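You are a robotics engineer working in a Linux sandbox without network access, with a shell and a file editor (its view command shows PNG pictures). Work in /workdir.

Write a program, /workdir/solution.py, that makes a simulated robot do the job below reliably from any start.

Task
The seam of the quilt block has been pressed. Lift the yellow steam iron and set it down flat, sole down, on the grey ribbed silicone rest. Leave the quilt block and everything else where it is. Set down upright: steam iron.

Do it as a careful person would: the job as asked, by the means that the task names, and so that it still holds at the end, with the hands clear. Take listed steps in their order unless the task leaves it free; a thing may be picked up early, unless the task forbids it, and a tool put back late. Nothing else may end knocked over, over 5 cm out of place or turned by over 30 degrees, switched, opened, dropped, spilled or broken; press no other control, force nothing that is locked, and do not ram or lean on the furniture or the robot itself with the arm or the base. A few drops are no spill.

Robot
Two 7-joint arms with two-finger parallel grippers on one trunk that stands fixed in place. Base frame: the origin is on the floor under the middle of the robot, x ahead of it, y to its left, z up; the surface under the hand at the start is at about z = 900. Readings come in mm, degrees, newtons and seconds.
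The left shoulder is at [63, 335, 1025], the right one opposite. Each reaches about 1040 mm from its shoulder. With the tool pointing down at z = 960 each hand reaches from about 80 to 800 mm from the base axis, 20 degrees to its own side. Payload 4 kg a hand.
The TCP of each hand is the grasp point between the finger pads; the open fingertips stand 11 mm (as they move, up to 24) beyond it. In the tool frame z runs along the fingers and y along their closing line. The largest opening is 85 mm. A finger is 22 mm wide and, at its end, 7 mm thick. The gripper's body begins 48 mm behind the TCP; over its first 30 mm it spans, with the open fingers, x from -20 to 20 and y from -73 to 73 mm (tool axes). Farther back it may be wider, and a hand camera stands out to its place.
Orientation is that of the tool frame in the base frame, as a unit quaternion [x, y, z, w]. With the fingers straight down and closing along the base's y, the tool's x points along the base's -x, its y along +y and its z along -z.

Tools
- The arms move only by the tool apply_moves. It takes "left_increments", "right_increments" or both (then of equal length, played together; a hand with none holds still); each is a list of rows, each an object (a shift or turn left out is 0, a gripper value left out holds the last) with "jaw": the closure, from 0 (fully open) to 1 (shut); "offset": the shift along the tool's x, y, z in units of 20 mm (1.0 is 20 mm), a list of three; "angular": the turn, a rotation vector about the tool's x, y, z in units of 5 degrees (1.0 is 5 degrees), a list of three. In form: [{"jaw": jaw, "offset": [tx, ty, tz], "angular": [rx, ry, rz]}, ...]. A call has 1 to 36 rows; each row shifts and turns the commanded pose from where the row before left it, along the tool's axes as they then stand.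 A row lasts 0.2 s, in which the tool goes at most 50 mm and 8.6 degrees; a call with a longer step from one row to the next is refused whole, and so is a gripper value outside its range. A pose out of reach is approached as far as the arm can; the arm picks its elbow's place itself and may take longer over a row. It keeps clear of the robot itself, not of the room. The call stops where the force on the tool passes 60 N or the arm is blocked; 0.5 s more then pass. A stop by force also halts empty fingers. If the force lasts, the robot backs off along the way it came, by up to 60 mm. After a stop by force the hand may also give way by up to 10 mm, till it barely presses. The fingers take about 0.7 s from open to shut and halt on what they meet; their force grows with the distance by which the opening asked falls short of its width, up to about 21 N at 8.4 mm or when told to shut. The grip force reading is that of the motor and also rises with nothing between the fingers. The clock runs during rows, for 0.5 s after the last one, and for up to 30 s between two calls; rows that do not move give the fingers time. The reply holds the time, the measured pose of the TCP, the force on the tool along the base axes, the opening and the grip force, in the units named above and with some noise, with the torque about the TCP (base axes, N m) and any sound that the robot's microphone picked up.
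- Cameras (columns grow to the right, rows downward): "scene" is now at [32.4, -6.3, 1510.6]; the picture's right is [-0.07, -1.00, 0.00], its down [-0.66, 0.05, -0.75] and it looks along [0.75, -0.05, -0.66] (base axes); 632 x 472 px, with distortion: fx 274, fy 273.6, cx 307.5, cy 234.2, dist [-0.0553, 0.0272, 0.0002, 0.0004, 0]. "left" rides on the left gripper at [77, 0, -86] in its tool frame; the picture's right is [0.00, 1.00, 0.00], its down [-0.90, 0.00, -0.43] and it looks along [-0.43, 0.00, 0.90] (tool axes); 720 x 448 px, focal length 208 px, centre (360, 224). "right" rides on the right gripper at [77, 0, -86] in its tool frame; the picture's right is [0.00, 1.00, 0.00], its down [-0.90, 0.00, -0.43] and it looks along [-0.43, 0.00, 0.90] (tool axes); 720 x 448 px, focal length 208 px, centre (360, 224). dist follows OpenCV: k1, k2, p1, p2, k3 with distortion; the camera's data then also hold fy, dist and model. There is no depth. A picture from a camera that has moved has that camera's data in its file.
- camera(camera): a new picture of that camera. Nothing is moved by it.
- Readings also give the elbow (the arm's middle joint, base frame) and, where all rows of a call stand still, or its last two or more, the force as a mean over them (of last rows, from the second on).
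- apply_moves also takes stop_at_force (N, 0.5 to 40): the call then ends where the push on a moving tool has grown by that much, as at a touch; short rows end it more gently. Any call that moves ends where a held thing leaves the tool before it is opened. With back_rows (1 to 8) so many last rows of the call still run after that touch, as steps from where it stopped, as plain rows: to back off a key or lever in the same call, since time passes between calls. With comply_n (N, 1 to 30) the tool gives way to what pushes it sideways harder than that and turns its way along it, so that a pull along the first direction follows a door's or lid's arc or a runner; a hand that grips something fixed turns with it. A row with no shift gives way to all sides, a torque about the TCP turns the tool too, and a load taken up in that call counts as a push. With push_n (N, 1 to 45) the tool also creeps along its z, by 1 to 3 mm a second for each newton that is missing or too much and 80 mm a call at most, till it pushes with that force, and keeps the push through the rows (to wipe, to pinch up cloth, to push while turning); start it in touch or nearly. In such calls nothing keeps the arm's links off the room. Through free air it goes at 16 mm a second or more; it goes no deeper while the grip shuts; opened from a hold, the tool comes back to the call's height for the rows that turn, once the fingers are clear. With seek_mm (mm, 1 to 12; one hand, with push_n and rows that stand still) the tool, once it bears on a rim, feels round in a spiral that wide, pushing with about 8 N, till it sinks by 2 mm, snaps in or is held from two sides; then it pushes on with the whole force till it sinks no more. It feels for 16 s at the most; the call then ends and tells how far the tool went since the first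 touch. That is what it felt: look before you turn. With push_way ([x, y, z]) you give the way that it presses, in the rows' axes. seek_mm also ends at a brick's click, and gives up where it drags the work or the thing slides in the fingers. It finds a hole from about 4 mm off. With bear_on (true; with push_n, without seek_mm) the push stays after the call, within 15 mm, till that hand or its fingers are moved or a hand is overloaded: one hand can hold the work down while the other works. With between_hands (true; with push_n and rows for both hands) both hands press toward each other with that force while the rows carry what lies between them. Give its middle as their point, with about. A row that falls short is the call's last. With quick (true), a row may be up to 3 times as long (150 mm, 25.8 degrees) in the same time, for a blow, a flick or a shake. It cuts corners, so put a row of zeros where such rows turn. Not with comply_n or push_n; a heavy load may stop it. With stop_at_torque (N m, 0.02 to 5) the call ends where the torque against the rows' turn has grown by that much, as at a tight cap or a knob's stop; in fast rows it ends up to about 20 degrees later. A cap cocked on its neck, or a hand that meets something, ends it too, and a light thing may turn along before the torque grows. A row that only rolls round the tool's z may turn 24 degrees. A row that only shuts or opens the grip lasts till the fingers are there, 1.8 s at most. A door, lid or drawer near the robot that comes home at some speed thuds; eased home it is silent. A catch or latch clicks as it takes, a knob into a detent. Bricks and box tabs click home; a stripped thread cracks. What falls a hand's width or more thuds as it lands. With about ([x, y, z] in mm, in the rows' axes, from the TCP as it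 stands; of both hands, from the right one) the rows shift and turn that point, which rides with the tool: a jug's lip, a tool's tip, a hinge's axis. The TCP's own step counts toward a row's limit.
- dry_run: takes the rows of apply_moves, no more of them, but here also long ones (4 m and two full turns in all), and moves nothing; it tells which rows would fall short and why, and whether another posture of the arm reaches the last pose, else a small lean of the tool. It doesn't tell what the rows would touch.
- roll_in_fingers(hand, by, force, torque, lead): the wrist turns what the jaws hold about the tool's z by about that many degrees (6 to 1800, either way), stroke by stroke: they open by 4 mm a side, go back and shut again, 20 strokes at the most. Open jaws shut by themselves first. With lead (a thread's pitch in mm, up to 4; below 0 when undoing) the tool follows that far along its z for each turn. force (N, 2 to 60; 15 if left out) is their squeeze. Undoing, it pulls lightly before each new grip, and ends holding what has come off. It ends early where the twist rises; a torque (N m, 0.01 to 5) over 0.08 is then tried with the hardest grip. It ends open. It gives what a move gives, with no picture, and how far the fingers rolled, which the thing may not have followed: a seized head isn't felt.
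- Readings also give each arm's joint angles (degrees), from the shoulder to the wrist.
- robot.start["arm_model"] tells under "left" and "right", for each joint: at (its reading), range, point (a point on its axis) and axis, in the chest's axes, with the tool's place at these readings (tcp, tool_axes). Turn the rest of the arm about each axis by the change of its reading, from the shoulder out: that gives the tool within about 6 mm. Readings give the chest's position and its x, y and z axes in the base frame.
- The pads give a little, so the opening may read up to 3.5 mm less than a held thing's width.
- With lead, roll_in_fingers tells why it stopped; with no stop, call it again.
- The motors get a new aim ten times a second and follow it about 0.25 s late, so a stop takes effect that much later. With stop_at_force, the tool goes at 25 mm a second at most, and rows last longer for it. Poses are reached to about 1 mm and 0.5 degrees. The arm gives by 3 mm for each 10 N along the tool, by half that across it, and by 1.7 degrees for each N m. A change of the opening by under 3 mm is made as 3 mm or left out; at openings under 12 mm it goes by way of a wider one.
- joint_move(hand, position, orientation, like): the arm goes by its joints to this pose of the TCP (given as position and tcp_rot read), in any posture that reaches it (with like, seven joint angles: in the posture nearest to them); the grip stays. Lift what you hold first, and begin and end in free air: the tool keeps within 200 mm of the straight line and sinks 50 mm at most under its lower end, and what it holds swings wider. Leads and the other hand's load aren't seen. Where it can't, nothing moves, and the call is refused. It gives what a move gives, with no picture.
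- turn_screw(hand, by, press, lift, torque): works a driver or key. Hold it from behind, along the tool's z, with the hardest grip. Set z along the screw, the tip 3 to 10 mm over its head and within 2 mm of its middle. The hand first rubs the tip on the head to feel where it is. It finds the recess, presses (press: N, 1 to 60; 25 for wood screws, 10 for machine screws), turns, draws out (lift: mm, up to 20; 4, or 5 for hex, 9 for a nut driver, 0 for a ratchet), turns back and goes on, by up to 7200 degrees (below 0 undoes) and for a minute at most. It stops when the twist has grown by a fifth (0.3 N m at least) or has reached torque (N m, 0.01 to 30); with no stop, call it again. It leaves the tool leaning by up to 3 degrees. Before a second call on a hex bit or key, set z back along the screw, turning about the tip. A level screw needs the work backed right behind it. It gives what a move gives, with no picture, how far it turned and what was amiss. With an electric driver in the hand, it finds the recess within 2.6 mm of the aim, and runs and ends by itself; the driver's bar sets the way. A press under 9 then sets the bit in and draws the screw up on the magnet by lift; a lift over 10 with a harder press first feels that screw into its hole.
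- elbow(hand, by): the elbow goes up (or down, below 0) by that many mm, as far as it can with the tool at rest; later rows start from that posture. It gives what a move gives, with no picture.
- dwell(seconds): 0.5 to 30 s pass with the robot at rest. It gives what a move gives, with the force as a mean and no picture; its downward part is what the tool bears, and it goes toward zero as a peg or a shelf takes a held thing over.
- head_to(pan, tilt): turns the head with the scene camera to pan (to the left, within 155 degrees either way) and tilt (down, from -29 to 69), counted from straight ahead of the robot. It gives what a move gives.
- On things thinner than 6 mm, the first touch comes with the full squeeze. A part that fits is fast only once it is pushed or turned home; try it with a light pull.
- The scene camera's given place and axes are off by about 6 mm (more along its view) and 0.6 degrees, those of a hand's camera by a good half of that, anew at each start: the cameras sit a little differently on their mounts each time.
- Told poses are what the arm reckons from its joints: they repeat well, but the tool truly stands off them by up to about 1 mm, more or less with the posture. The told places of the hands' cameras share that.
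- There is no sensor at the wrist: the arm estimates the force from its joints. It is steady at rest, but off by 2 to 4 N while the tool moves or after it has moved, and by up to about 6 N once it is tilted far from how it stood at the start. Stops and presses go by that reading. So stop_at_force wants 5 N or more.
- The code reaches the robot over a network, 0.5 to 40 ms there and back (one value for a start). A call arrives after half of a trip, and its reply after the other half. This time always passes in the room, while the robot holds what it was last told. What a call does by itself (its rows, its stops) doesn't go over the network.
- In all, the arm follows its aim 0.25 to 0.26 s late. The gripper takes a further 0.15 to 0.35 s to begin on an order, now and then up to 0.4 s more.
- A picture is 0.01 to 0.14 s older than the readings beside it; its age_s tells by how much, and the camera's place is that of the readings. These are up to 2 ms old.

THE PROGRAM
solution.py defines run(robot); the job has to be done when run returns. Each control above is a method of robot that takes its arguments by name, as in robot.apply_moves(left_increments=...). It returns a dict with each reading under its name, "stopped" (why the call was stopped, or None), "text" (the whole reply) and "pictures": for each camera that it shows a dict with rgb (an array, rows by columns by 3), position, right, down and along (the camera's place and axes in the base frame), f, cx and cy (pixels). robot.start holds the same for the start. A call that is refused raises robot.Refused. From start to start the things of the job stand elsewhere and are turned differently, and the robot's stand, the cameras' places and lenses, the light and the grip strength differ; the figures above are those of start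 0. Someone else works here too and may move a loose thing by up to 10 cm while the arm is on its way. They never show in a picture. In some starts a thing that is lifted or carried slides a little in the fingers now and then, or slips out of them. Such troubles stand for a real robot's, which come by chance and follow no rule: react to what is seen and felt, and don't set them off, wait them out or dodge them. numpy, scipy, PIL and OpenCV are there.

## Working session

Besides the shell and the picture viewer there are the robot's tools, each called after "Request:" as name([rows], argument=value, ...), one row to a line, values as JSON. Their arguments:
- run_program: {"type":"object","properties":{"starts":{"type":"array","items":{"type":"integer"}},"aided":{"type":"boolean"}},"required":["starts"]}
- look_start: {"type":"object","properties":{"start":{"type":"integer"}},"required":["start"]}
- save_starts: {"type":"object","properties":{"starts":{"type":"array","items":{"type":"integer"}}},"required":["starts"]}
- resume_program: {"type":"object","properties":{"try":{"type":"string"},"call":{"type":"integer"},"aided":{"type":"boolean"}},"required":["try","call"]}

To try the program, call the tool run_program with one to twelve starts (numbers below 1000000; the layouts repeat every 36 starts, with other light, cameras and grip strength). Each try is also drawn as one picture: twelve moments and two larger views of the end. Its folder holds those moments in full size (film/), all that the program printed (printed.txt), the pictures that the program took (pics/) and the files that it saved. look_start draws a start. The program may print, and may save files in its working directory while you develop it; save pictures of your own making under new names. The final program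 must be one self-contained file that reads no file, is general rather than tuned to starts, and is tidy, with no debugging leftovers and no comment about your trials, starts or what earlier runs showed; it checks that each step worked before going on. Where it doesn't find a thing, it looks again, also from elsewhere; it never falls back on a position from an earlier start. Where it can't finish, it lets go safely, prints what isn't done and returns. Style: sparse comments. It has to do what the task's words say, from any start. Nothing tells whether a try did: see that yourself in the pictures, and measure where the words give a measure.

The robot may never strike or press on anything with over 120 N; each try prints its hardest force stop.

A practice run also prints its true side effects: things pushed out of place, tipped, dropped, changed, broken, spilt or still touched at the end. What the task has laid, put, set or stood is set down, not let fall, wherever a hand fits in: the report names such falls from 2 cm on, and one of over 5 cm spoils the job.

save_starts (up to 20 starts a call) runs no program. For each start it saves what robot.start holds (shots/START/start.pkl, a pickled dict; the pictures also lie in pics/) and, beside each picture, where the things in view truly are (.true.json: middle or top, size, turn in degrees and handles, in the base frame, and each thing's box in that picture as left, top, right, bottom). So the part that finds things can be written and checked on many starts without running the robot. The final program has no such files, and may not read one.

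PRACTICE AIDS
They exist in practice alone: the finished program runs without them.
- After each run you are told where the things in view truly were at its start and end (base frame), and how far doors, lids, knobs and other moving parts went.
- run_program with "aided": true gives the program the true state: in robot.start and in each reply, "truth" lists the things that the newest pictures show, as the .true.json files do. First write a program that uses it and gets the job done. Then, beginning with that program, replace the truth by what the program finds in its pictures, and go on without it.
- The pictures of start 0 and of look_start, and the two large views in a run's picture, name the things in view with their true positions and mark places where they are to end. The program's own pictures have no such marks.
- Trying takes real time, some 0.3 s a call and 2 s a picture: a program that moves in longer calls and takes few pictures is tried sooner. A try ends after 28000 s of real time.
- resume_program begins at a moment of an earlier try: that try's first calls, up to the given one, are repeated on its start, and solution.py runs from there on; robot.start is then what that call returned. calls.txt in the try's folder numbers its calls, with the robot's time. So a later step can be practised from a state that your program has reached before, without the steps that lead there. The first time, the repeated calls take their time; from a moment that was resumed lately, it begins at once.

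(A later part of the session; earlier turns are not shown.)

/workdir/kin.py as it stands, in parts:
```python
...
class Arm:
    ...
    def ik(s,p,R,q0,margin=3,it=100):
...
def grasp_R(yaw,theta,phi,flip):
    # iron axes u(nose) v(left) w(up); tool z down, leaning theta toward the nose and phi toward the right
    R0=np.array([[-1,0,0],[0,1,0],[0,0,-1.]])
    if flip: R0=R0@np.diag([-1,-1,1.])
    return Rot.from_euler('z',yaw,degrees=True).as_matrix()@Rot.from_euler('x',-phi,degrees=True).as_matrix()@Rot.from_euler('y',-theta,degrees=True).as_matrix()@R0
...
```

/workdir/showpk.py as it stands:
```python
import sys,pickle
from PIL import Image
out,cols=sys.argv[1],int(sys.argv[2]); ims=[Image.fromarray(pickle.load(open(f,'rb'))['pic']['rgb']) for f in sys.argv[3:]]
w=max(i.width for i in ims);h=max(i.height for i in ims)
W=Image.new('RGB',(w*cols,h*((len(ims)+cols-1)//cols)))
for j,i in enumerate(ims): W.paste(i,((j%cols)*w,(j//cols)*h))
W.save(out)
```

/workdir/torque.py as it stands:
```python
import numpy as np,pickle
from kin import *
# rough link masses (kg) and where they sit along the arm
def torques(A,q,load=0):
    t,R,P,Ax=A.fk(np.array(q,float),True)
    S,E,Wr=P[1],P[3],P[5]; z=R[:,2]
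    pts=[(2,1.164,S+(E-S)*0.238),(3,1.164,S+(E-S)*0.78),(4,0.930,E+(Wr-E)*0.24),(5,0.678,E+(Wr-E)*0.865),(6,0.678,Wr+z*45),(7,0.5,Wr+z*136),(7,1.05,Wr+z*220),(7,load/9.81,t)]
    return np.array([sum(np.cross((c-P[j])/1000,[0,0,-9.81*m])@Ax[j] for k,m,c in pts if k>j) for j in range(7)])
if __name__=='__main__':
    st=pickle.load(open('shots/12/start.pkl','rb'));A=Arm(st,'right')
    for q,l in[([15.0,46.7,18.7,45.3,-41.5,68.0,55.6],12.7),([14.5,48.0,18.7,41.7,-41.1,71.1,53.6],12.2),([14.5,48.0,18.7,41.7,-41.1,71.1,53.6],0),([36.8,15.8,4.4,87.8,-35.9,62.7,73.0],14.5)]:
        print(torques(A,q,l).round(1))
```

```bash
cd /workdir; d=$(ls -d runs/*start0|tail -1); grep -v '^play err [0-9]\.' $d/printed.txt | sed 's/ T \[[^]]*\]//; s/.foot_top_z.*//' | cut -c1-230; cd $d; python3 ../../showpk.py ../../pics/b.png 3 s2_scene.pkl s3_scene.pkl s4_scene.pkl s5_scene.pkl s6_scene.pkl s7_scene.pkl
```

```text
go err 93.0 t 4.8 left [ 374.4  348.4 1165.2] z [ 0.004 -0.002 -1.   ] F [-1.9, -0.4, -0.8] w 85.2 0.0 q [-54.5, 45.1, -122.7, 83.3, 42.4, 117.4, 175.3] stop None
go err 0.5 t 8.7 right [ 809.9 -125.8 1130.3] z [ 0.604  0.099 -0.791] F [-0.5, -1.7, -1.8] w 85.2 0.1 q [14.3, 41.4, -7.4, 42.8, 12.1, 58.9, 37.7] stop None
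go err 1.0 t 10.5 right [ 870.7 -116.4 1052.9] z [ 0.61   0.099 -0.786] F [-1.0, -1.1, -2.6] w 85.2 0.0 q [14.4, 52.8, -6.9, 34.5, 12.3, 55.1, 38.7] stop None
closed t 12.4 right [ 870.4 -116.2 1052.5] z [ 0.613  0.102 -0.784] F [-2.8, -1.6, -2.2] w 35.2 20.7 q [14.4, 52.7, -6.9, 34.9, 12.3, 54.8, 38.6] stop None
closed t 13.5 right [ 870.4 -116.2 1052.5] z [ 0.613  0.102 -0.784] F [-2.9, -1.6, -2.2] w 35.2 20.2 q [14.4, 52.7, -6.9, 34.9, 12.3, 54.7, 38.6] stop None
      steam iron {'centre': [891.0, -90.0, 997.0], 'yaw': 52.0, 'tilt': 0, 
      handle in tool [ 1.   0.8 -2.2] nose-up -0.1 roll 0.5
lift t 20.6 right [ 720.8 -116.2 1090.6] z [ 0.609  0.101 -0.786] F [-1.3, -0.9, -17.9] w 35.2 20.8 q [18.0, 28.3, -5.1, 73.2, 15.0, 42.0, 29.5] stop None
      steam iron {'centre': [737.0, -100.0, 1027.0], 'yaw': 47.0, 'tilt': 11, 
      handle in tool [-0.5  1.   1.1] nose-up -10.2 roll -0.6
s0 t 24.0 right [ 650.2 -131.  1091. ] z [ 0.607  0.097 -0.789] F [-0.4, 0.0, -16.4] w 35.2 20.5 q [19.3, 18.8, -4.6, 87.6, 16.6, 37.7, 25.9] stop None
      steam iron {'centre': [665.0, -117.0, 1026.0], 'yaw': 47.0, 'tilt': 12, 
      handle in tool [-0.9  0.6  1.2] nose-up -12.2 roll 0.0
s1 t 27.2 right [ 650.6 -130.4 1090.4] z [ 0.522 -0.073 -0.85 ] F [-0.9, -0.6, -15.6] w 35.2 20.0 q [26.6, 24.3, -1.1, 75.8, 22.5, 55.1, 19.7] stop None
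      steam iron {'centre': [665.0, -116.0, 1027.0], 'yaw': 45.0, 'tilt': 13, 
      handle in tool [ 0.1  1.4 -1.1] nose-up -12.5 roll -0.6
s2 t 29.9 right [ 650.3 -130.  1090.7] z [ 0.376 -0.293 -0.879] F [-0.1, -1.4, -16.6] w 34.8 20.3 q [32.4, 34.9, 2.1, 56.3, 25.7, 78.9, 18.5] stop None
      steam iron {'centre': [663.0, -114.0, 1029.0], 'yaw': 43.0, 'tilt': 13, 
      handle in tool [ 0.6  0.3 -2.4] nose-up -12.9 roll -1.9
s3 t 34.6 right [ 624.9 -132.2 1089.4] z [ 0.057 -0.476 -0.878] F [-1.5, -1.8, -15.8] w 34.8 19.6 q [36.7, 56.3, 34.8, 15.9, 0.1, 117.4, 3.8] stop None
      steam iron {'centre': [645.0, -122.0, 1028.0], 'yaw': 12.0, 'tilt': 14, 
      handle in tool [ 1.1  0.6 -2.8] nose-up -12.3 roll -4.3
play err 37.8 t 39.3 right [ 594.4 -152.5 1074. ] z [-0.085 -0.425 -0.901] F [-0.1, -3.0, -14.6] w 34.4 18.8 q [34.2, 52.7, 26.5, 25.0, 2.3, 117.4, -14.6] stop None
s4 t 40.4 right [ 594.4 -152.6 1074. ] z [-0.083 -0.425 -0.901] F [-0.2, -3.0, -14.4] w 34.4 19.3 q [34.2, 52.7, 26.5, 25.0, 2.3, 117.3, -14.6] stop None
      steam iron {'centre': [622.0, -143.0, 1016.0], 'yaw': -4.0, 'tilt': 14, 
      handle in tool [ 1.3  0.8 -3.1] nose-up -7.5 roll -10.0
play err 52.9 t 43.9 right [ 580.6 -166.  1068.3] z [-0.198 -0.239 -0.951] F [-1.9, -1.1, -15.5] w 34.8 19.3 q [24.1, 49.7, 8.1, 28.2, 3.9, 117.7, -37.2] stop None
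s5 t 45.0 right [ 580.3 -166.3 1068.3] z [-0.201 -0.233 -0.952] F [-1.2, -2.0, -14.7] w 34.8 19.6 q [23.9, 49.5, 8.0, 28.5, 3.7, 117.6, -37.1] stop None
      steam iron {'centre': [606.0, -161.0, 1007.0], 'yaw': -24.0, 'tilt': 21, 
      handle in tool [ 1.6  0.6 -1.8] nose-up -12.8 roll -13.6
play err 228.1 t 48.4 right [ 406.7  -86.  1027.3] z [-0.192 -0.216 -0.957] F [4.5, -3.0, 13.0] w 35.2 20.4 q [39.1, 29.0, 3.2, 73.7, 1.9, 93.7, -57.1] stop None
s6 t 49.5 right [ 406.5  -86.  1027.2] z [-0.192 -0.215 -0.958] F [4.1, -3.2, 13.2] w 35.2 20.1 q [39.1, 29.0, 3.2, 73.7, 1.9, 93.8, -57.0] stop None
      steam iron {'centre': [444.0, -94.0, 976.0], 'yaw': -17.0, 'tilt': 3, 
      handle in tool [ 0.4  0.2 -6.1] nose-up 3.0 roll -1.9
play err 243.3 t 51.6 right [ 393.7 -141.9  999.1] z [-0.171 -0.215 -0.962] F [0.6, 6.7, 27.4] w 37.6 6.6 q [35.7, 23.8, 3.8, 87.4, 3.8, 84.0, -53.2] stop None
s7 t 52.7 right [ 393.6 -142.2  999.1] z [-0.172 -0.219 -0.961] F [0.6, 6.6, 28.9] w 37.6 6.2 q [35.8, 23.8, 3.8, 87.3, 3.8, 84.1, -53.2] stop None
      steam iron {'centre': [430.0, -142.0, 974.0], 'yaw': -19.0, 'tilt': 3, 
      handle in tool [ -2.6   0.2 -34. ] nose-up 0.2 roll -3.1
```

View /workdir/pics/b.png

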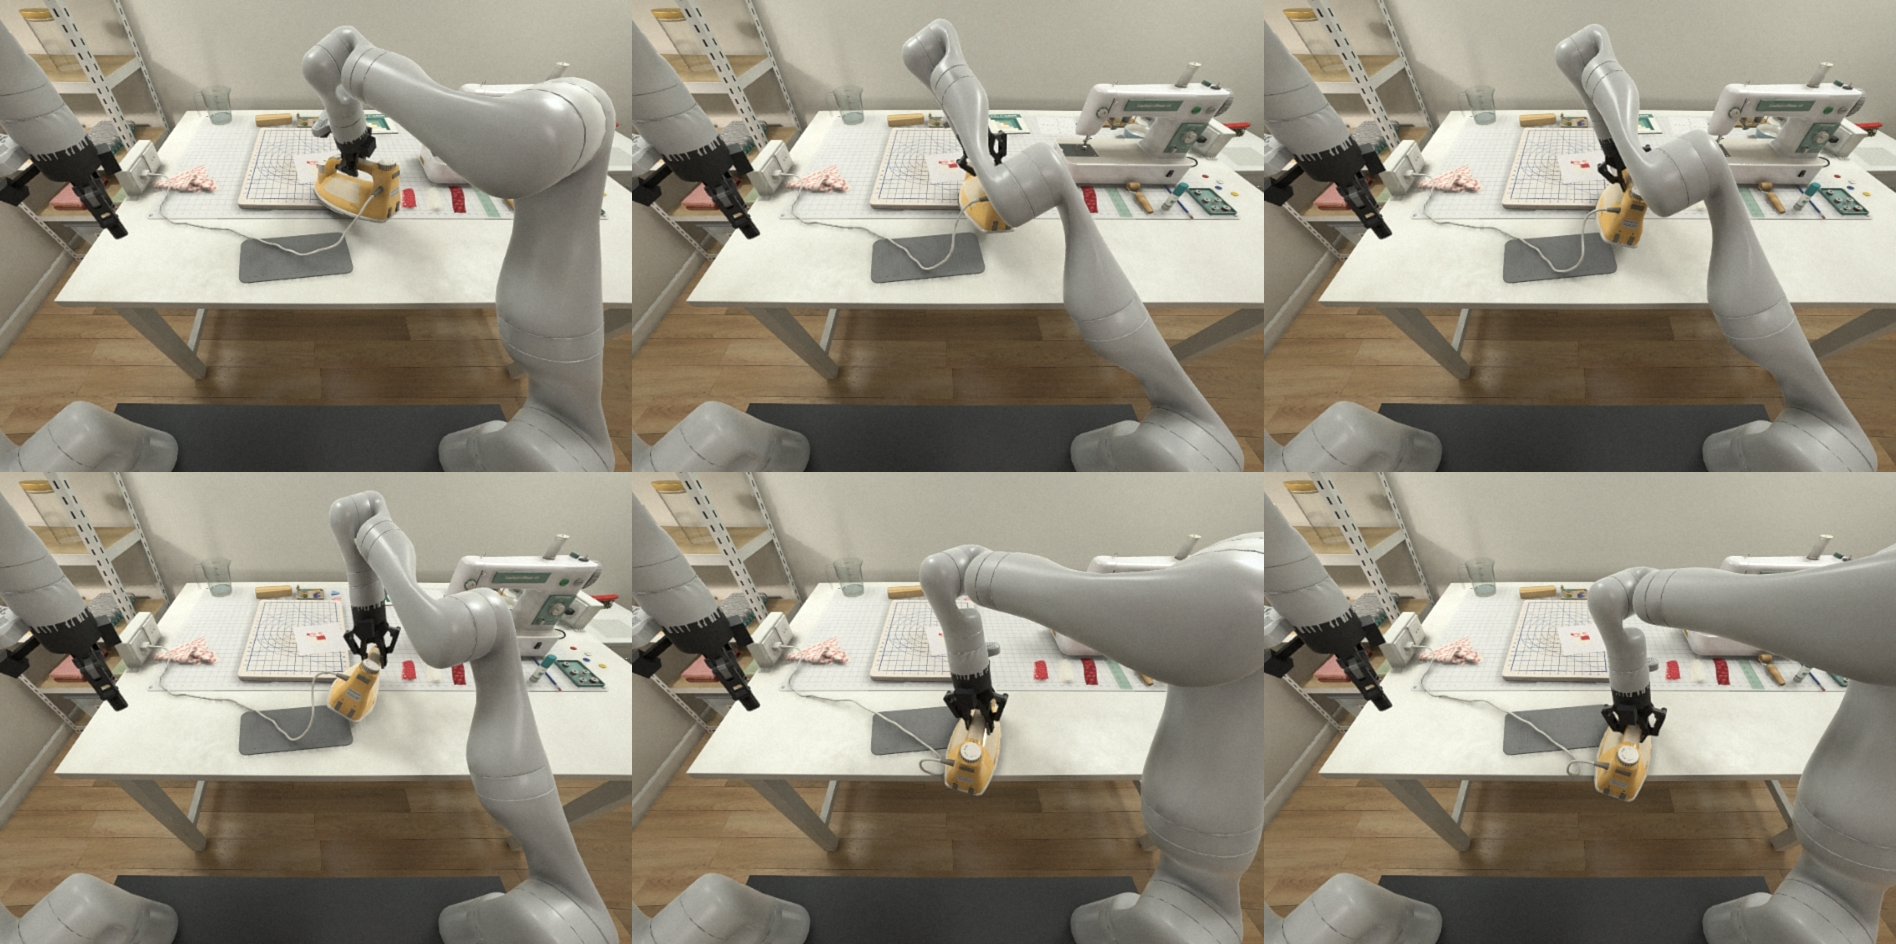

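```bash
cd /workdir; cat > opt2.py <<'E'
import numpy as np,pickle,json
from kin import *
from torque import torques
st=pickle.load(open('shots/12/start.pkl','rb'));A=Arm(st,'right')
for q,l in[([20.6,52.8,20.4,37.7,-33.0,51.9,56.4],7.5),([22.7,47.1,19.3,49.5,-32.7,46.2,59.1],11.8),([24.5,42.4,18.6,58.4,-32.1,42.2,60.4],13.3),([36.7,56.3,34.8,15.9,0.1,117.4,3.8],14.5),([34.2,52.7,26.5,25.0,2.3,117.3,-14.6],14.5)]:
    print(torques(A,q,l).round(1))
def best(A,p,yaw,ph,q0):
    o=[]
    for th in(-30,-15,0,15,28):
        q0=np.array(q0,float);q0[0]=np.degrees(np.arctan2(p[1]-A.p[1][1],p[0]-63))*np.sign(A.a[0][2]);q0[6]=38+yaw-52-q0[0]*np.sign(A.a[0][2])+15
        q,e=A.ik(p,grasp_R(yaw,th,ph,1),q0,margin=4)
        if e<1:o.append((round(abs(torques(A,q,14.5)[1]),1),th,int(q[5]),int(q[6])))
    return min(o) if o else None
for s in (5,23,16,0,1,17,22,12,7,27,6,21,13,18,19,26,8):
    r=[t for t in json.load(open(f'shots/{s}/pics/000_scene.true.json'))['things'] if 'rest' in t['name']][0]
    ya=(r['yaw']+90)%180;c=np.array(r['centre'])
    row=f'{s} {c[:2]} {ya}'
    for nm,yaw in(('A',ya),('B',ya-180)):
        p=c+np.array([np.cos(np.radians(yaw)),np.sin(np.radians(yaw)),0])*-34;p[2]=1065
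        row+=f' | {nm} '+' '.join(f'ph{ph}:{best(A,p,yaw,ph,[0,35,0,60,0,70,0])}' for ph in((28,) if nm=='A' else(0,15,28)))
    print(row.replace('np.float64',''))
E
python3 opt2.py
```

```text
[ 0.  34.3 -1.1 14.6  1.3  3.4 -0. ]
[ 0.  36.2 -1.6 16.9  1.6  4.1 -0. ]
[ 0.  35.7 -1.8 17.6  1.6  4.3 -0. ]
[ 0.  33.6 -4.  10.8 -3.3 -0.5 -0. ]
[ 0.  32.4 -3.5 11.1 -2.7 -1.4  0. ]
5 [ 388. -177.] 91.0 | A ph28:((10.3), 15, 41, 92) | B ph0:((15.3), -30, 69, -83) ph15:((17.9), -30, 82, -92) ph28:((20.1), -30, 93, -98)
23 [ 390. -138.] 94.0 | A ph28:((11.2), 28, 46, 124) | B ph0:((16.3), -30, 68, -86) ph15:((18.9), -30, 81, -95) ph28:((21.0), -30, 92, -101)
16 [398. -47.] 92.0 | A ph28:((13.9), 28, 32, 97) | B ph0:((19.3), -30, 60, -102) ph15:((21.4), -30, 75, -107) ph28:((23.4), -30, 87, -112)
0 [493.  36.] 97.0 | A ph28:((21.5), 28, 32, 92) | B ph0:((27.5), -30, 67, -107) ph15:((29.8), -30, 86, -114) ph28:((31.8), -30, 101, -122)
1 [395.  35.] 98.0 | A ph28:((17.0), 28, 29, 88) | B ph0:((22.6), -30, 60, -108) ph15:((24.7), -30, 76, -113) ph28:((26.5), -30, 88, -118)
17 [407.  71.] 125.0 | A ph28:((20.5), 28, 47, 123) | B ph0:((26.3), -30, 78, -89) ph15:((29.1), -30, 97, -99) ph28:((31.2), -30, 112, -112)
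22 [469. 108.] 91.0 | A ph28:((23.5), 28, 27, 60) | B ph0:((29.0), -30, 61, -122) ph15:((30.8), -30, 78, -126) ph28:((32.5), -30, 92, -132)
12 [398.  97.] 93.0 | A ph28:((20.0), 28, 25, 55) | B ph0:((25.4), -30, 56, -121) ph15:((27.1), -30, 72, -123) ph28:((28.6), -30, 84, -127)
7 [389. 142.] 92.0 | A ph28:((21.9), 28, 26, 41) | B ph0:((27.2), -30, 55, -128) ph15:((28.7), -30, 70, -129) ph28:((30.1), -30, 82, -133)
27 [450. 157.] 81.0 | A ph28:((24.7), 28, 29, 23) | B ph0:((30.1), -30, 55, -139) ph15:((31.3), -30, 69, -139) ph28:((32.4), -30, 80, -141)
6 [418. 181.] 117.0 | A ph28:((25.3), 28, 37, 94) | B ph0:((31.5), -30, 76, -107) ph15:((34.1), -30, 99, -117) ph28:None
21 [475. 211.] 77.0 | A ph28:((28.2), 28, 35, 16) | B ph0:((33.7), -30, 59, -148) ph15:((34.7), -30, 72, -147) ph28:((35.7), -30, 82, -150)
13 [410. 214.] 109.0 | A ph28:((26.5), 28, 32, 74) | B ph0:((32.4), -30, 71, -117) ph15:((34.7), -30, 93, -125) ph28:None
18 [462. 257.] 80.0 | A ph28:((30.1), 28, 37, 18) | B ph0:((35.7), -30, 64, -149) ph15:((36.8), -30, 77, -150) ph28:((37.9), -30, 91, -156)
19 [443. 267.] 64.0 | A ph28:((30.4), 28, 49, -7) | B ph0:((35.3), -30, 58, -170) ph15:((35.5), -30, 62, -166) ph28:((35.6), -30, 66, -164)
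26 [376. 259.] 101.0 | A ph28:((27.7), 28, 30, 46) | B ph0:((33.3), -30, 65, -131) ph15:((35.0), -30, 84, -135) ph28:((36.9), -30, 102, -145)
8 [418. 327.] 82.0 | A ph28:((32.4), 28, 42, 14) | B ph0:((38.0), -30, 69, -155) ph15:((39.2), -30, 86, -158) ph28:None
```

```bash
cd /workdir; cat > mot.py <<'E'
import numpy as np, pickle
from scipy.spatial.transform import Rotation as Rot
FINGERS_DOWN=np.diag([1.,-1,-1])
def heading(a): return np.array([np.cos(np.radians(a)),np.sin(np.radians(a)),0.])
def wrap(a): return (a+180)%360-180
def axes(k): return Rot.from_euler('ZXY',[k[3],-k[5],-k[4]],degrees=True).as_matrix()@FINGERS_DOWN
class Hand:
    def __init__(s,cell,side):
        s.cell,s.side=cell,side
        st=cell.robot.start
        s.shoulder=np.array(st['arm_model'][side]['point'][1])+st['chest position']
        s.sign=1 if side=='right' else -1
    def read(s,n): return s.cell.last[f'{s.side}_{n}']
    def bearing(s,k): return np.degrees(np.arctan2(k[1]-s.shoulder[1],k[0]-s.shoulder[0]))
    def pose(s):
        p=np.array(s.read('position'),float)
        yaw,a,b=Rot.from_matrix(Rot.from_quat(s.read('tcp_rot')).as_matrix()@FINGERS_DOWN).as_euler('ZXY',degrees=True)
        near=s.bearing(p)+s.sign*(s.read('joint angles')[6]+5)
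        return np.r_[p,near+wrap(yaw-near),-b,-a]
    def strain(s,k,load):
        z=axes(k)[:,2];w=k[:3]-309.5*z-s.shoulder;d=np.linalg.norm(w)
        if d>734: return d,180,99
        n=w/d;up=np.array([0,0,1.])-n[2]*n;up/=np.linalg.norm(up)
        a=(420.8**2-314.4**2+d*d)/(2*d);e=a*n+np.sqrt(max(420.8**2-a*a,0))*up
        bend=np.degrees(np.arccos(np.clip((w-e)@z/314.4,-1,1)))
        m=9.81*(1.98*e+3.04*w+330*z)+load*(k[:3]-s.shoulder)
        return d,bend,np.hypot(m[0],m[1])/1000
    def show(s,tag=''):
        k=s.pose()
        print(tag,'t',s.cell.last['time'],s.side,k.round(1),'F',s.read('wrist_force'),'w',s.read('grip_width'),s.read('grip_force'),'q',np.round(s.read('joint angles')).astype(int),np.round(s.strain(k,14.5),1),s.cell.last['stopped'],[n for n in s.cell.last if 'reach' in n or 'short' in n])
    def move(s,keys,step=15,turn=4,**kw):
        k=s.pose();way=[]
        for n in map(np.array,keys):
            c=max(1,int(np.ceil(max(np.linalg.norm((n-k)[:3])/step,np.abs((n-k)[3:]).sum()/8.3,np.linalg.norm((n-k)[3:])/turn))))
            way+=[k+(n-k)*i/c for i in range(1,c+1)];k=n
        k=s.pose()
        while way:
            part,way=way[:36],way[36:];rows=[]
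            for n in part:
                R=axes(k)
                rows.append({'offset':(R.T@(n-k)[:3]/20).tolist(),'angular':(Rot.from_matrix(R.T@axes(n)).as_rotvec(degrees=True)/5).tolist()});k=n
            s.cell.last=s.cell.robot.apply_moves(**{s.side+'_increments':rows},**kw)
            err=s.pose()-k
            if s.cell.last['stopped'] or np.linalg.norm(err[:3])>20 or abs(err[3:]).max()>5:
                s.show(f'SHORT {err.round(0)}');return False
        return True
    def jaw(s,v):
        s.cell.last=s.cell.robot.apply_moves(**{s.side+'_increments':[{'jaw':v},{}]})
    def lean(s,k):
        return float(np.clip(45*np.cos(np.radians(k[3]-s.bearing(k))),-28,27))
class Cell:
    def __init__(s,robot):
        s.robot=robot;s.last=robot.start;s.T={t['name']:t for t in robot.start['truth']}
        s.left,s.right=Hand(s,'left'),Hand(s,'right');s.n=0
    def pic(s,cam,tag):
        r=s.robot.camera(camera=cam);s.n+=1
        pickle.dump({'pic':r['pictures'][cam],'truth':r.get('truth')},open(f'{s.n:02d}_{tag}_{cam}.pkl','wb'))
        s.T.update({t['name']:t for t in r['truth']})
        t=s.T['steam iron'];h=np.array(t['handles'][0]);d=h-t['centre'];u=heading(t['yaw'])
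        print('   ',tag,'iron',t['centre'],t['yaw'],'nose-up',round(np.degrees(np.arctan2(-d@u,d[2]))-30,1),'tilt',t['tilt'],'rest',s.T['silicone iron rest']['centre'],s.T['silicone iron rest']['yaw'])
E
cat > body.py <<'E'
def run(robot):
    c=Cell(robot);h=c.right
    robot.head_to(pan=0,tilt=48)
    c.left.move([(380,430,1180,-90,40,0)],step=40,turn=7);c.left.show('park')
    I=c.T['steam iron'];g=np.array(I['centre'])-24*heading(I['yaw']);g[2]=1052
    for ph in range(0,41,2):
        k=np.r_[g,I['yaw'],27,ph]
        if h.strain(k,0)[0]<718: break
    pre=k-np.r_[100*axes(k)[:,2],0,0,0]
    h.move([(500,-220,1180,116,10,ph/2),pre],step=40,turn=7);c.pic('right','pre')
    h.move([k],step=20);h.jaw(1);h.show('closed')
    def K(x,y,z,yaw):
        k=np.array([x,y,z,yaw,0,ph],float);k[4]=h.lean(k);return k
    a=k+[0,0,10,0,0,0];b=a.copy()
    while h.strain(b,14.5)[2]>34.5:b[0]-=5
    h.move([a,b,b+[-40,0,20,0,0,0]],step=8);h.show('lift');c.pic('scene','lift')
    S=c.T['silicone iron rest'];lane=S['centre'][0]+30;Z=1072
    h.move([K(g[0]-190,g[1],Z,52),K(lane,g[1]-90,Z,0)]);h.show('a');c.pic('scene','a')
    h.move([K(lane,g[1]-150,Z,-45),K(lane,g[1]-200,Z,-90)]);h.show('b');c.pic('scene','b')
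    h.move([K(lane+20,g[1]-290,Z,-90)]);h.show('c');c.pic('scene','c');c.pic('left','c')
    S=c.T['silicone iron rest'];yaw=(S['yaw']+90)%180-180;t=np.array(S['centre'])-36*heading(yaw)
    while True:
        d,bend,tq=h.strain(K(t[0],t[1],Z,yaw),14.5)
        if d<715 and bend<108 and tq<34 and h.bearing(t)-yaw<160:break
        t+=10*heading(yaw)
    print('short by',np.linalg.norm(t-S['centre']+36*heading(yaw)))
    m=(h.pose()[:3]+t)/2
    h.move([K(m[0]+10,m[1],Z,(yaw-90)/2)]);h.show('d');c.pic('scene','d')
    h.move([K(t[0],t[1],Z-10,yaw)]);h.show('e');c.pic('scene','e');c.pic('left','e');c.pic('right','e')
    h.move([K(t[0],t[1],1028,yaw)],step=4);h.show('f');c.pic('scene','f')
    h.jaw(0);k=h.pose();h.move([k+np.r_[-90*axes(k)[:,2],0,0,0]]);c.pic('right','end');c.pic('left','end');c.pic('scene','end')
E
cat mot.py body.py > solution.py
cat > sheet.py <<'E'
import sys,pickle,glob
from PIL import Image,ImageDraw
# sheet.py out cols scale crop files
out,cols,sc=sys.argv[1],int(sys.argv[2]),float(sys.argv[3]);ims=[]
for f in sys.argv[4:]:
    i=Image.fromarray(pickle.load(open(f,'rb'))['pic']['rgb'])
    i=i.crop((60,110,560,390)) if i.width==632 else i.resize((450,280),Image.LANCZOS)
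    i=i.resize((int(i.width*sc),int(i.height*sc)),Image.LANCZOS);ImageDraw.Draw(i).text((3,3),f[5:-4],fill=(255,0,0));ims.append(i)
w=max(i.width for i in ims);h=max(i.height for i in ims)
W=Image.new('RGB',(w*cols,h*((len(ims)+cols-1)//cols)))
for j,i in enumerate(ims): W.paste(i,((j%cols)*w,(j//cols)*h))
W.save(out)
E
```

```text
(no output)
```

Request:
run_program(starts=[0,13], aided=true)

```text
start 0: the program ran to its end; ended at 47 s after 28 calls; force stops 0; side effects: none; picture: runs/011_start0/film.png
truly, at the start (base frame, mm): steam iron middle [891.0, -90.0, 997.0], turned 52.0 degrees; silicone iron rest middle [493.0, 36.0, 903.0], turned -173.0 degrees; iron heat dial middle [814.0, -187.0, 1073.0], turned to 0.0 degrees (shut 0.0, open 210.0); checked fabric strip middle [733.0, -332.0, 903.0], its own corners [[688.0, -301.0, 903.0], [688.0, -339.0, 903.0], [779.0, -360.0, 903.0], [778.0, -323.0, 903.0]], 100% lying open; flowered fabric strip middle [735.0, -337.0, 904.0], its own corners [[689.0, -307.0, 904.0], [690.0, -344.0, 904.0], [780.0, -365.0, 903.0], [779.0, -328.0, 903.0]], 100% lying open; dotted fabric strip middle [736.0, -340.0, 906.0], its own corners [[687.0, -316.0, 906.0], [693.0, -352.0, 903.0], [785.0, -363.0, 904.0], [779.0, -326.0, 903.0]], 100% lying open; iron cord middle [669.0, 215.0, 921.0]
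truly, at the end (base frame, mm): steam iron middle [497.0, 49.0, 977.0], turned -85.0 degrees; silicone iron rest middle [493.0, 36.0, 903.0], turned -173.0 degrees; iron steam button middle [510.0, 22.0, 1042.0], slid to -0.0 (shut 0.0, open 4.0); iron spray button middle [489.0, 20.0, 1042.0], slid to -0.0 (shut 0.0, open 4.0); iron filler lid middle [506.0, -43.0, 1012.0], turned to -0.0 degrees (shut 0.0, open 88.0); iron heat dial middle [486.0, 172.0, 1053.0], turned to 0.0 degrees (shut 0.0, open 210.0); iron cord middle [652.0, 297.0, 921.0]; sewn centre patches middle [883.0, -31.0, 926.0], its own corners [[849.0, -5.0, 926.0], [860.0, -67.0, 926.0], [917.0, -58.0, 926.0], [907.0, 5.0, 926.0]], 100% lying open; started quilt block middle [902.0, -41.0, 926.0], its own corners [[800.0, 33.0, 926.0], [829.0, -143.0, 926.0], [1004.0, -114.0, 930.0], [975.0, 62.0, 926.0]], 100% lying open; sewn leaf patch middle [926.0, -24.0, 926.0], its own corners [[908.0, 5.0, 926.0], [918.0, -58.0, 926.0], [944.0, -54.0, 926.0], [933.0, 9.0, 926.0]], 100% lying open; pressing board middle [934.0, 40.0, 914.0], turned -91.0 degrees
truly, parts that move: iron heat dial turns from 0 (shut) to 210 (open) degrees: 0 at the start, 0 to 0 on the way, 0 at the end; iron steam button slides from 0 (shut) to 4 (open) mm: -0 at the start, -0 to -0 on the way, -0 at the end; iron filler lid turns from 0 (shut) to 88 (open) degrees: -0 at the start, -0 to -0 on the way, -0 at the end; thread tension dial turns from -90 (shut) to 90 (open) degrees: -0 at the start, -0 to -0 on the way, -0 at the end; iron spray button slides from 0 (shut) to 4 (open) mm: -0 at the start, -0 to -0 on the way, -0 at the end; bobbin cover slides from 0 (shut) to 45 (open) mm: 0 at the start, 0 to 0 on the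 way, 0 at the end; presser foot lever turns from 0 (shut) to 50 (open) degrees: 49.4 at the start, 49.4 to 49.4 on the way, 49.4 at the end
2 right [ 523.  -299.6 1073.4  -81.3    3.    25.5] F [-2.0, -0.2, -15.1] w 34.4 20.4 q [  8  42   3  45   3 118 -84] [681.  118.3  28.7] None ['right hand out of reach, approached as far as the arm can']
    b iron [527.0, -316.0, 1016.0] -85.0 nose-up -7.4 tilt 8 rest [493.0, 36.0, 903.0] -173.0
SHORT [-14.  71.   2.   6.  -2.  -1.] t 31.4 right [ 529.2 -328.  1074.4  -83.6    4.    24.8] F [-2.0, 0.0, -14.8] w 34.4 21.1 q [ 10  42  16  45  -3 118 -78] [683.  118.1  28.8] None ['right hand out of reach, approached as far as the arm can']
c t 31.4 right [ 529.2 -328.  1074.4  -83.6    4.    24.8] F [-2.0, 0.0, -14.8] w 34.4 21.1 q [ 10  42  16  45  -3 118 -78] [683.  118.1  28.8] None ['right hand out of reach, approached as far as the arm can']
    c iron [534.0, -346.0, 1018.0] -86.0 nose-up -6.0 tilt 6 rest [493.0, 36.0, 903.0] -173.0
    c iron [534.0, -346.0, 1018.0] -86.0 nose-up -6.0 tilt 6 rest [493.0, 36.0, 903.0] -173.0
short by 2.042810365310288e-14
SHORT [  10. -185.    3.    2.   18.   -2.] t 32.5 right [ 528.6 -312.8 1075.2  -84.1    2.2   24.3] F [-0.8, -0.9, -14.6] w 34.4 20.5 q [  4  42   1  45   3 118 -86] [682.9 118.   28.8] None ['right hand out of reach, approached as far as the arm can']
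d t 32.5 right [ 528.6 -312.8 1075.2  -84.1    2.2   24.3] F [-0.8, -0.9, -14.6] w 34.4 20.5 q [  4  42   1  45   3 118 -86] [682.9 118.   28.8] None ['right hand out of reach, approached as far as the arm can']
    d iron [533.0, -329.0, 1018.0] -88.0 nose-up -7.5 tilt 8 rest [493.0, 36.0, 903.0] -173.0
e t 39.0 right [ 487.8   72.5 1062.2  -82.8  -26.8   25.8] F [-2.7, -0.8, -14.8] w 34.4 20.4 q [  23   49   -9   40  -28  102 -122] [694.3 104.   32.8] None []
    e iron [494.0, 54.0, 1008.0] -88.0 nose-up -8.3 tilt 9 rest [493.0, 36.0, 903.0] -173.0
    e iron [494.0, 54.0, 1008.0] -88.0 nose-up -8.3 tilt 9 rest [493.0, 36.0, 903.0] -173.0
    e iron [494.0, 54.0, 1008.0] -88.0 nose-up -8.3 tilt 9 rest [493.0, 36.0, 903.0] -173.0
f t 41.5 right [ 486.9   73.3 1032.8  -83.   -26.5   26.3] F [-2.1, 3.8, -8.2] w 34.4 20.5 q [  23   49   -9   44  -28   99 -120] [684.5 100.4  32.9] None []
    f iron [496.0, 48.0, 982.0] -86.0 nose-up -1.3 tilt 4 rest [493.0, 36.0, 903.0] -173.0
    end iron [497.0, 49.0, 977.0] -85.0 nose-up -0.3 tilt 0 rest [493.0, 36.0, 903.0] -173.0
    end iron [497.0, 49.0, 977.0] -85.0 nose-up -0.3 tilt 0 rest [493.0, 36.0, 903.0] -173.0
    end iron [497.0, 49.0, 977.0] -85.0 nose-up -0.3 tilt 0 rest [493.0, 36.0, 903.0] -173.0

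start 13: the program ran to its end; ended at 48 s after 28 calls; force stops 0; side effects: none; picture: runs/011_start13/film.png
truly, at the start (base frame, mm): steam iron middle [841.0, -90.0, 997.0], turned 52.0 degrees; silicone iron rest middle [410.0, 214.0, 903.0], turned -161.0 degrees; iron cord middle [619.0, 215.0, 921.0]
truly, at the end (base frame, mm): steam iron middle [406.0, 206.0, 980.0], turned -72.0 degrees; silicone iron rest middle [406.0, 211.0, 903.0], turned -163.0 degrees; iron steam button middle [421.0, 182.0, 1046.0], slid to -0.0 (shut 0.0, open 4.0); iron spray button middle [401.0, 176.0, 1045.0], slid to -0.0 (shut 0.0, open 4.0); iron filler lid middle [432.0, 118.0, 1015.0], turned to -0.0 degrees (shut 0.0, open 88.0); iron heat dial middle [365.0, 323.0, 1056.0], turned to 0.0 degrees (shut 0.0, open 210.0); iron cord middle [578.0, 347.0, 922.0]
truly, parts that move: iron steam button slides from 0 (shut) to 4 (open) mm: -0 at the start, -0 to -0 on the way, -0 at the end; iron spray button slides from 0 (shut) to 4 (open) mm: -0 at the start, -0 to -0 on the way, -0 at the end; iron filler lid turns from 0 (shut) to 88 (open) degrees: -0 at the start, -0 to -0 on the way, -0 at the end; bobbin cover slides from 0 (shut) to 45 (open) mm: 0 at the start, 0 to 0 on the way, 0 at the end; thread tension dial turns from -90 (shut) to 90 (open) degrees: -0 at the start, -0 to -0 on the way, -0 at the end; iron heat dial turns from 0 (shut) to 210 (open) degrees: 0 at the start, 0 to 0 on the way, 0 at the end; presser foot lever turns from 0 (shut) to 50 (open) degrees: 49.4 at the start, 49.4 to 49.4 on the way, 49.4 at the end
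26.1 -108.9 1051.4   52.1   27.1   11.8] F [-1.0, 0.3, 0.2] w 34.0 36.6 q [ 18  54  22  27 -29  73  48] [713.7  70.4  39. ] None []
lift t 18.2 right [ 712.  -109.9 1080.5   51.9   26.7   12. ] F [-0.3, 0.2, -15.1] w 34.0 36.3 q [ 28  34  25  63 -26  60  53] [630.2  56.5  32. ] None []
    lift iron [726.0, -93.0, 1024.0] 51.0 nose-up -2.1 tilt 2 rest [410.0, 214.0, 903.0] -161.0
a t 23.0 right [ 4.392e+02 -1.992e+02  1.075e+03  1.000e-01  2.730e+01  1.180e+01] F [0.7, -0.7, -14.6] w 33.7 37.0 q [ 76   0  38 109  30  59 -48] [439.7  59.4  15.7] None []
    a iron [461.0, -200.0, 1018.0] -1.0 nose-up -1.9 tilt 2 rest [406.0, 211.0, 903.0] -163.0
b t 28.7 right [ 440.7 -309.3 1072.3  -90.1   -2.8   12. ] F [-1.1, 1.8, -15.2] w 33.7 37.0 q [ 37  24  56  82 -19  97 -72] [563.8  92.8  20.6] None []
    b iron [439.0, -321.0, 1015.0] -92.0 nose-up -13.6 tilt 14 rest [406.0, 211.0, 903.0] -163.0
c t 30.7 right [ 460.  -398.4 1071.5  -90.2    7.1   12.1] F [0.1, 1.7, -14.8] w 33.7 36.9 q [ 31  28  58  78 -12  94 -64] [578.   93.3  21.9] None []
    c iron [459.0, -419.0, 1017.0] -90.0 nose-up -4.6 tilt 5 rest [406.0, 211.0, 903.0] -163.0
    c iron [459.0, -419.0, 1017.0] -90.0 nose-up -4.6 tilt 5 rest [406.0, 211.0, 903.0] -163.0
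short by 19.99999999999998
d t 36.2 right [ 439.1  -86.7 1069.2  -81.3  -19.    11.8] F [-0.8, -0.7, -14.6] w 33.7 36.5 q [ 48  28  48  78 -38  97 -84] [580.6  88.1  23.6] None []
    d iron [441.0, -102.0, 1015.0] -82.0 nose-up -11.9 tilt 12 rest [406.0, 211.0, 903.0] -163.0
e t 41.3 right [ 401.4  227.7 1057.9  -73.2  -27.6   12. ] F [-0.2, 0.6, -13.8] w 33.7 37.4 q [  57   48   37   43  -57   97 -112] [688.5  88.3  34. ] None []
    e iron [405.0, 211.0, 1005.0] -74.0 nose-up -11.8 tilt 12 rest [406.0, 211.0, 903.0] -163.0
    e iron [405.0, 210.0, 1005.0] -74.0 nose-up -11.0 tilt 12 rest [406.0, 211.0, 903.0] -163.0
    e iron [405.0, 210.0, 1005.0] -74.0 nose-up -11.0 tilt 12 rest [406.0, 211.0, 903.0] -163.0
f t 43.5 right [ 399.5  226.6 1032.9  -72.3  -28.6   11.8] F [-2.3, 3.5, -8.8] w 33.7 36.6 q [  59   48   40   49  -59   94 -107] [673.9  83.4  33.9] None []
    f iron [408.0, 201.0, 985.0] -72.0 nose-up -2.7 tilt 4 rest [406.0, 211.0, 903.0] -163.0
    end iron [406.0, 206.0, 980.0] -72.0 nose-up 0.0 tilt 3 rest [406.0, 211.0, 903.0] -163.0
    end iron [406.0, 206.0, 980.0] -72.0 nose-up 0.0 tilt 3 rest [406.0, 211.0, 903.0] -163.0
    end iron [406.0, 206.0, 980.0] -72.0 nose-up 0.0 tilt 3 rest [406.0, 211.0, 903.0] -163.0
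```

```bash
cd /workdir; F=""; for d in $(ls -d runs/*|tail -2); do echo $d; head -12 $d/printed.txt | cut -c1-200; F="$F $(ls $d/*_{a,b,c,d,e}_scene.pkl $d/*_e_left.pkl $d/*end_right.pkl $d/*end_scene.pkl)"; done; python3 sheet.py pics/b.png 4 0.9 $F
```

```text
runs/011_start0
park t 4.9 left [ 379.8  430.  1179.7  -90.1   39.9    0. ] F [0.1, 0.5, -0.2] w 85.2 0.0 q [-30  17  19  75 -34 118 132] [584.2 114.1  18.5] None []
    pre iron [891.0, -90.0, 997.0] 52.0 nose-up -0.1 tilt 0 rest [493.0, 36.0, 903.0] -173.0
closed t 13.9 right [ 876.3 -108.5 1052.4   52.1   27.1   26.4] F [-0.5, -0.1, 0.1] w 34.4 20.2 q [15 56 -4 27  7 60 41] [716.9  60.8  40.8] None []
lift t 19.7 right [ 732.1 -108.3 1081.7   51.8   26.9   25.5] F [-0.6, -1.4, -17.1] w 34.4 20.6 q [19 31 -2 69 10 44 32] [610.6  44.5  32.2] None []
    lift iron [744.0, -94.0, 1022.0] 50.0 nose-up -5.0 tilt 5 rest [493.0, 36.0, 903.0] -173.0
a t 24.6 right [ 5.2270e+02 -1.9930e+02  1.0706e+03  1.0000e-01  2.7200e+01  2.6300e+01] F [-1.8, -2.0, -16.5] w 34.4 20.4 q [ 54  16  22  96  34  63 -42] [505.8  67.3  21.9] None []
    a iron [539.0, -201.0, 1010.0] -3.0 nose-up -7.2 tilt 7 rest [493.0, 36.0, 903.0] -173.0
SHORT [ 0.  9.  1.  9.  6. -1.] t 30.2 right [ 523.  -299.6 1073.4  -81.3    3.    25.5] F [-2.0, -0.2, -15.1] w 34.4 20.4 q [  8  42   3  45   3 118 -84] [681.  118.3  28.7] None ['right hand out of 
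b t 30.2 right [ 523.  -299.6 1073.4  -81.3    3.    25.5] F [-2.0, -0.2, -15.1] w 34.4 20.4 q [  8  42   3  45   3 118 -84] [681.  118.3  28.7] None ['right hand out of reach, approached as far as th
    b iron [527.0, -316.0, 1016.0] -85.0 nose-up -7.4 tilt 8 rest [493.0, 36.0, 903.0] -173.0
SHORT [-14.  71.   2.   6.  -2.  -1.] t 31.4 right [ 529.2 -328.  1074.4  -83.6    4.    24.8] F [-2.0, 0.0, -14.8] w 34.4 21.1 q [ 10  42  16  45  -3 118 -78] [683.  118.1  28.8] None ['right hand ou
c t 31.4 right [ 529.2 -328.  1074.4  -83.6    4.    24.8] F [-2.0, 0.0, -14.8] w 34.4 21.1 q [ 10  42  16  45  -3 118 -78] [683.  118.1  28.8] None ['right hand out of reach, approached as far as the
runs/011_start13
park t 4.9 left [ 380.2  430.9 1179.8  -90.    40.    -0. ] F [-0.7, -1.4, 0.8] w 85.3 0.1 q [-42  17   1  75 -31 115 127] [585.8 114.1  18.6] None []
    pre iron [841.0, -90.0, 997.0] 52.0 nose-up 0.5 tilt 0 rest [410.0, 214.0, 903.0] -161.0
closed t 13.2 right [ 826.1 -108.9 1051.4   52.1   27.1   11.8] F [-1.0, 0.3, 0.2] w 34.0 36.6 q [ 18  54  22  27 -29  73  48] [713.7  70.4  39. ] None []
lift t 18.2 right [ 712.  -109.9 1080.5   51.9   26.7   12. ] F [-0.3, 0.2, -15.1] w 34.0 36.3 q [ 28  34  25  63 -26  60  53] [630.2  56.5  32. ] None []
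    lift iron [726.0, -93.0, 1024.0] 51.0 nose-up -2.1 tilt 2 rest [410.0, 214.0, 903.0] -161.0
a t 23.0 right [ 4.392e+02 -1.992e+02  1.075e+03  1.000e-01  2.730e+01  1.180e+01] F [0.7, -0.7, -14.6] w 33.7 37.0 q [ 76   0  38 109  30  59 -48] [439.7  59.4  15.7] None []
    a iron [461.0, -200.0, 1018.0] -1.0 nose-up -1.9 tilt 2 rest [406.0, 211.0, 903.0] -163.0
b t 28.7 right [ 440.7 -309.3 1072.3  -90.1   -2.8   12. ] F [-1.1, 1.8, -15.2] w 33.7 37.0 q [ 37  24  56  82 -19  97 -72] [563.8  92.8  20.6] None []
    b iron [439.0, -321.0, 1015.0] -92.0 nose-up -13.6 tilt 14 rest [406.0, 211.0, 903.0] -163.0
c t 30.7 right [ 460.  -398.4 1071.5  -90.2    7.1   12.1] F [0.1, 1.7, -14.8] w 33.7 36.9 q [ 31  28  58  78 -12  94 -64] [578.   93.3  21.9] None []
    c iron [459.0, -419.0, 1017.0] -90.0 nose-up -4.6 tilt 5 rest [406.0, 211.0, 903.0] -163.0
    c iron [459.0, -419.0, 1017.0] -90.0 nose-up -4.6 tilt 5 rest [406.0, 211.0, 903.0] -163.0
```

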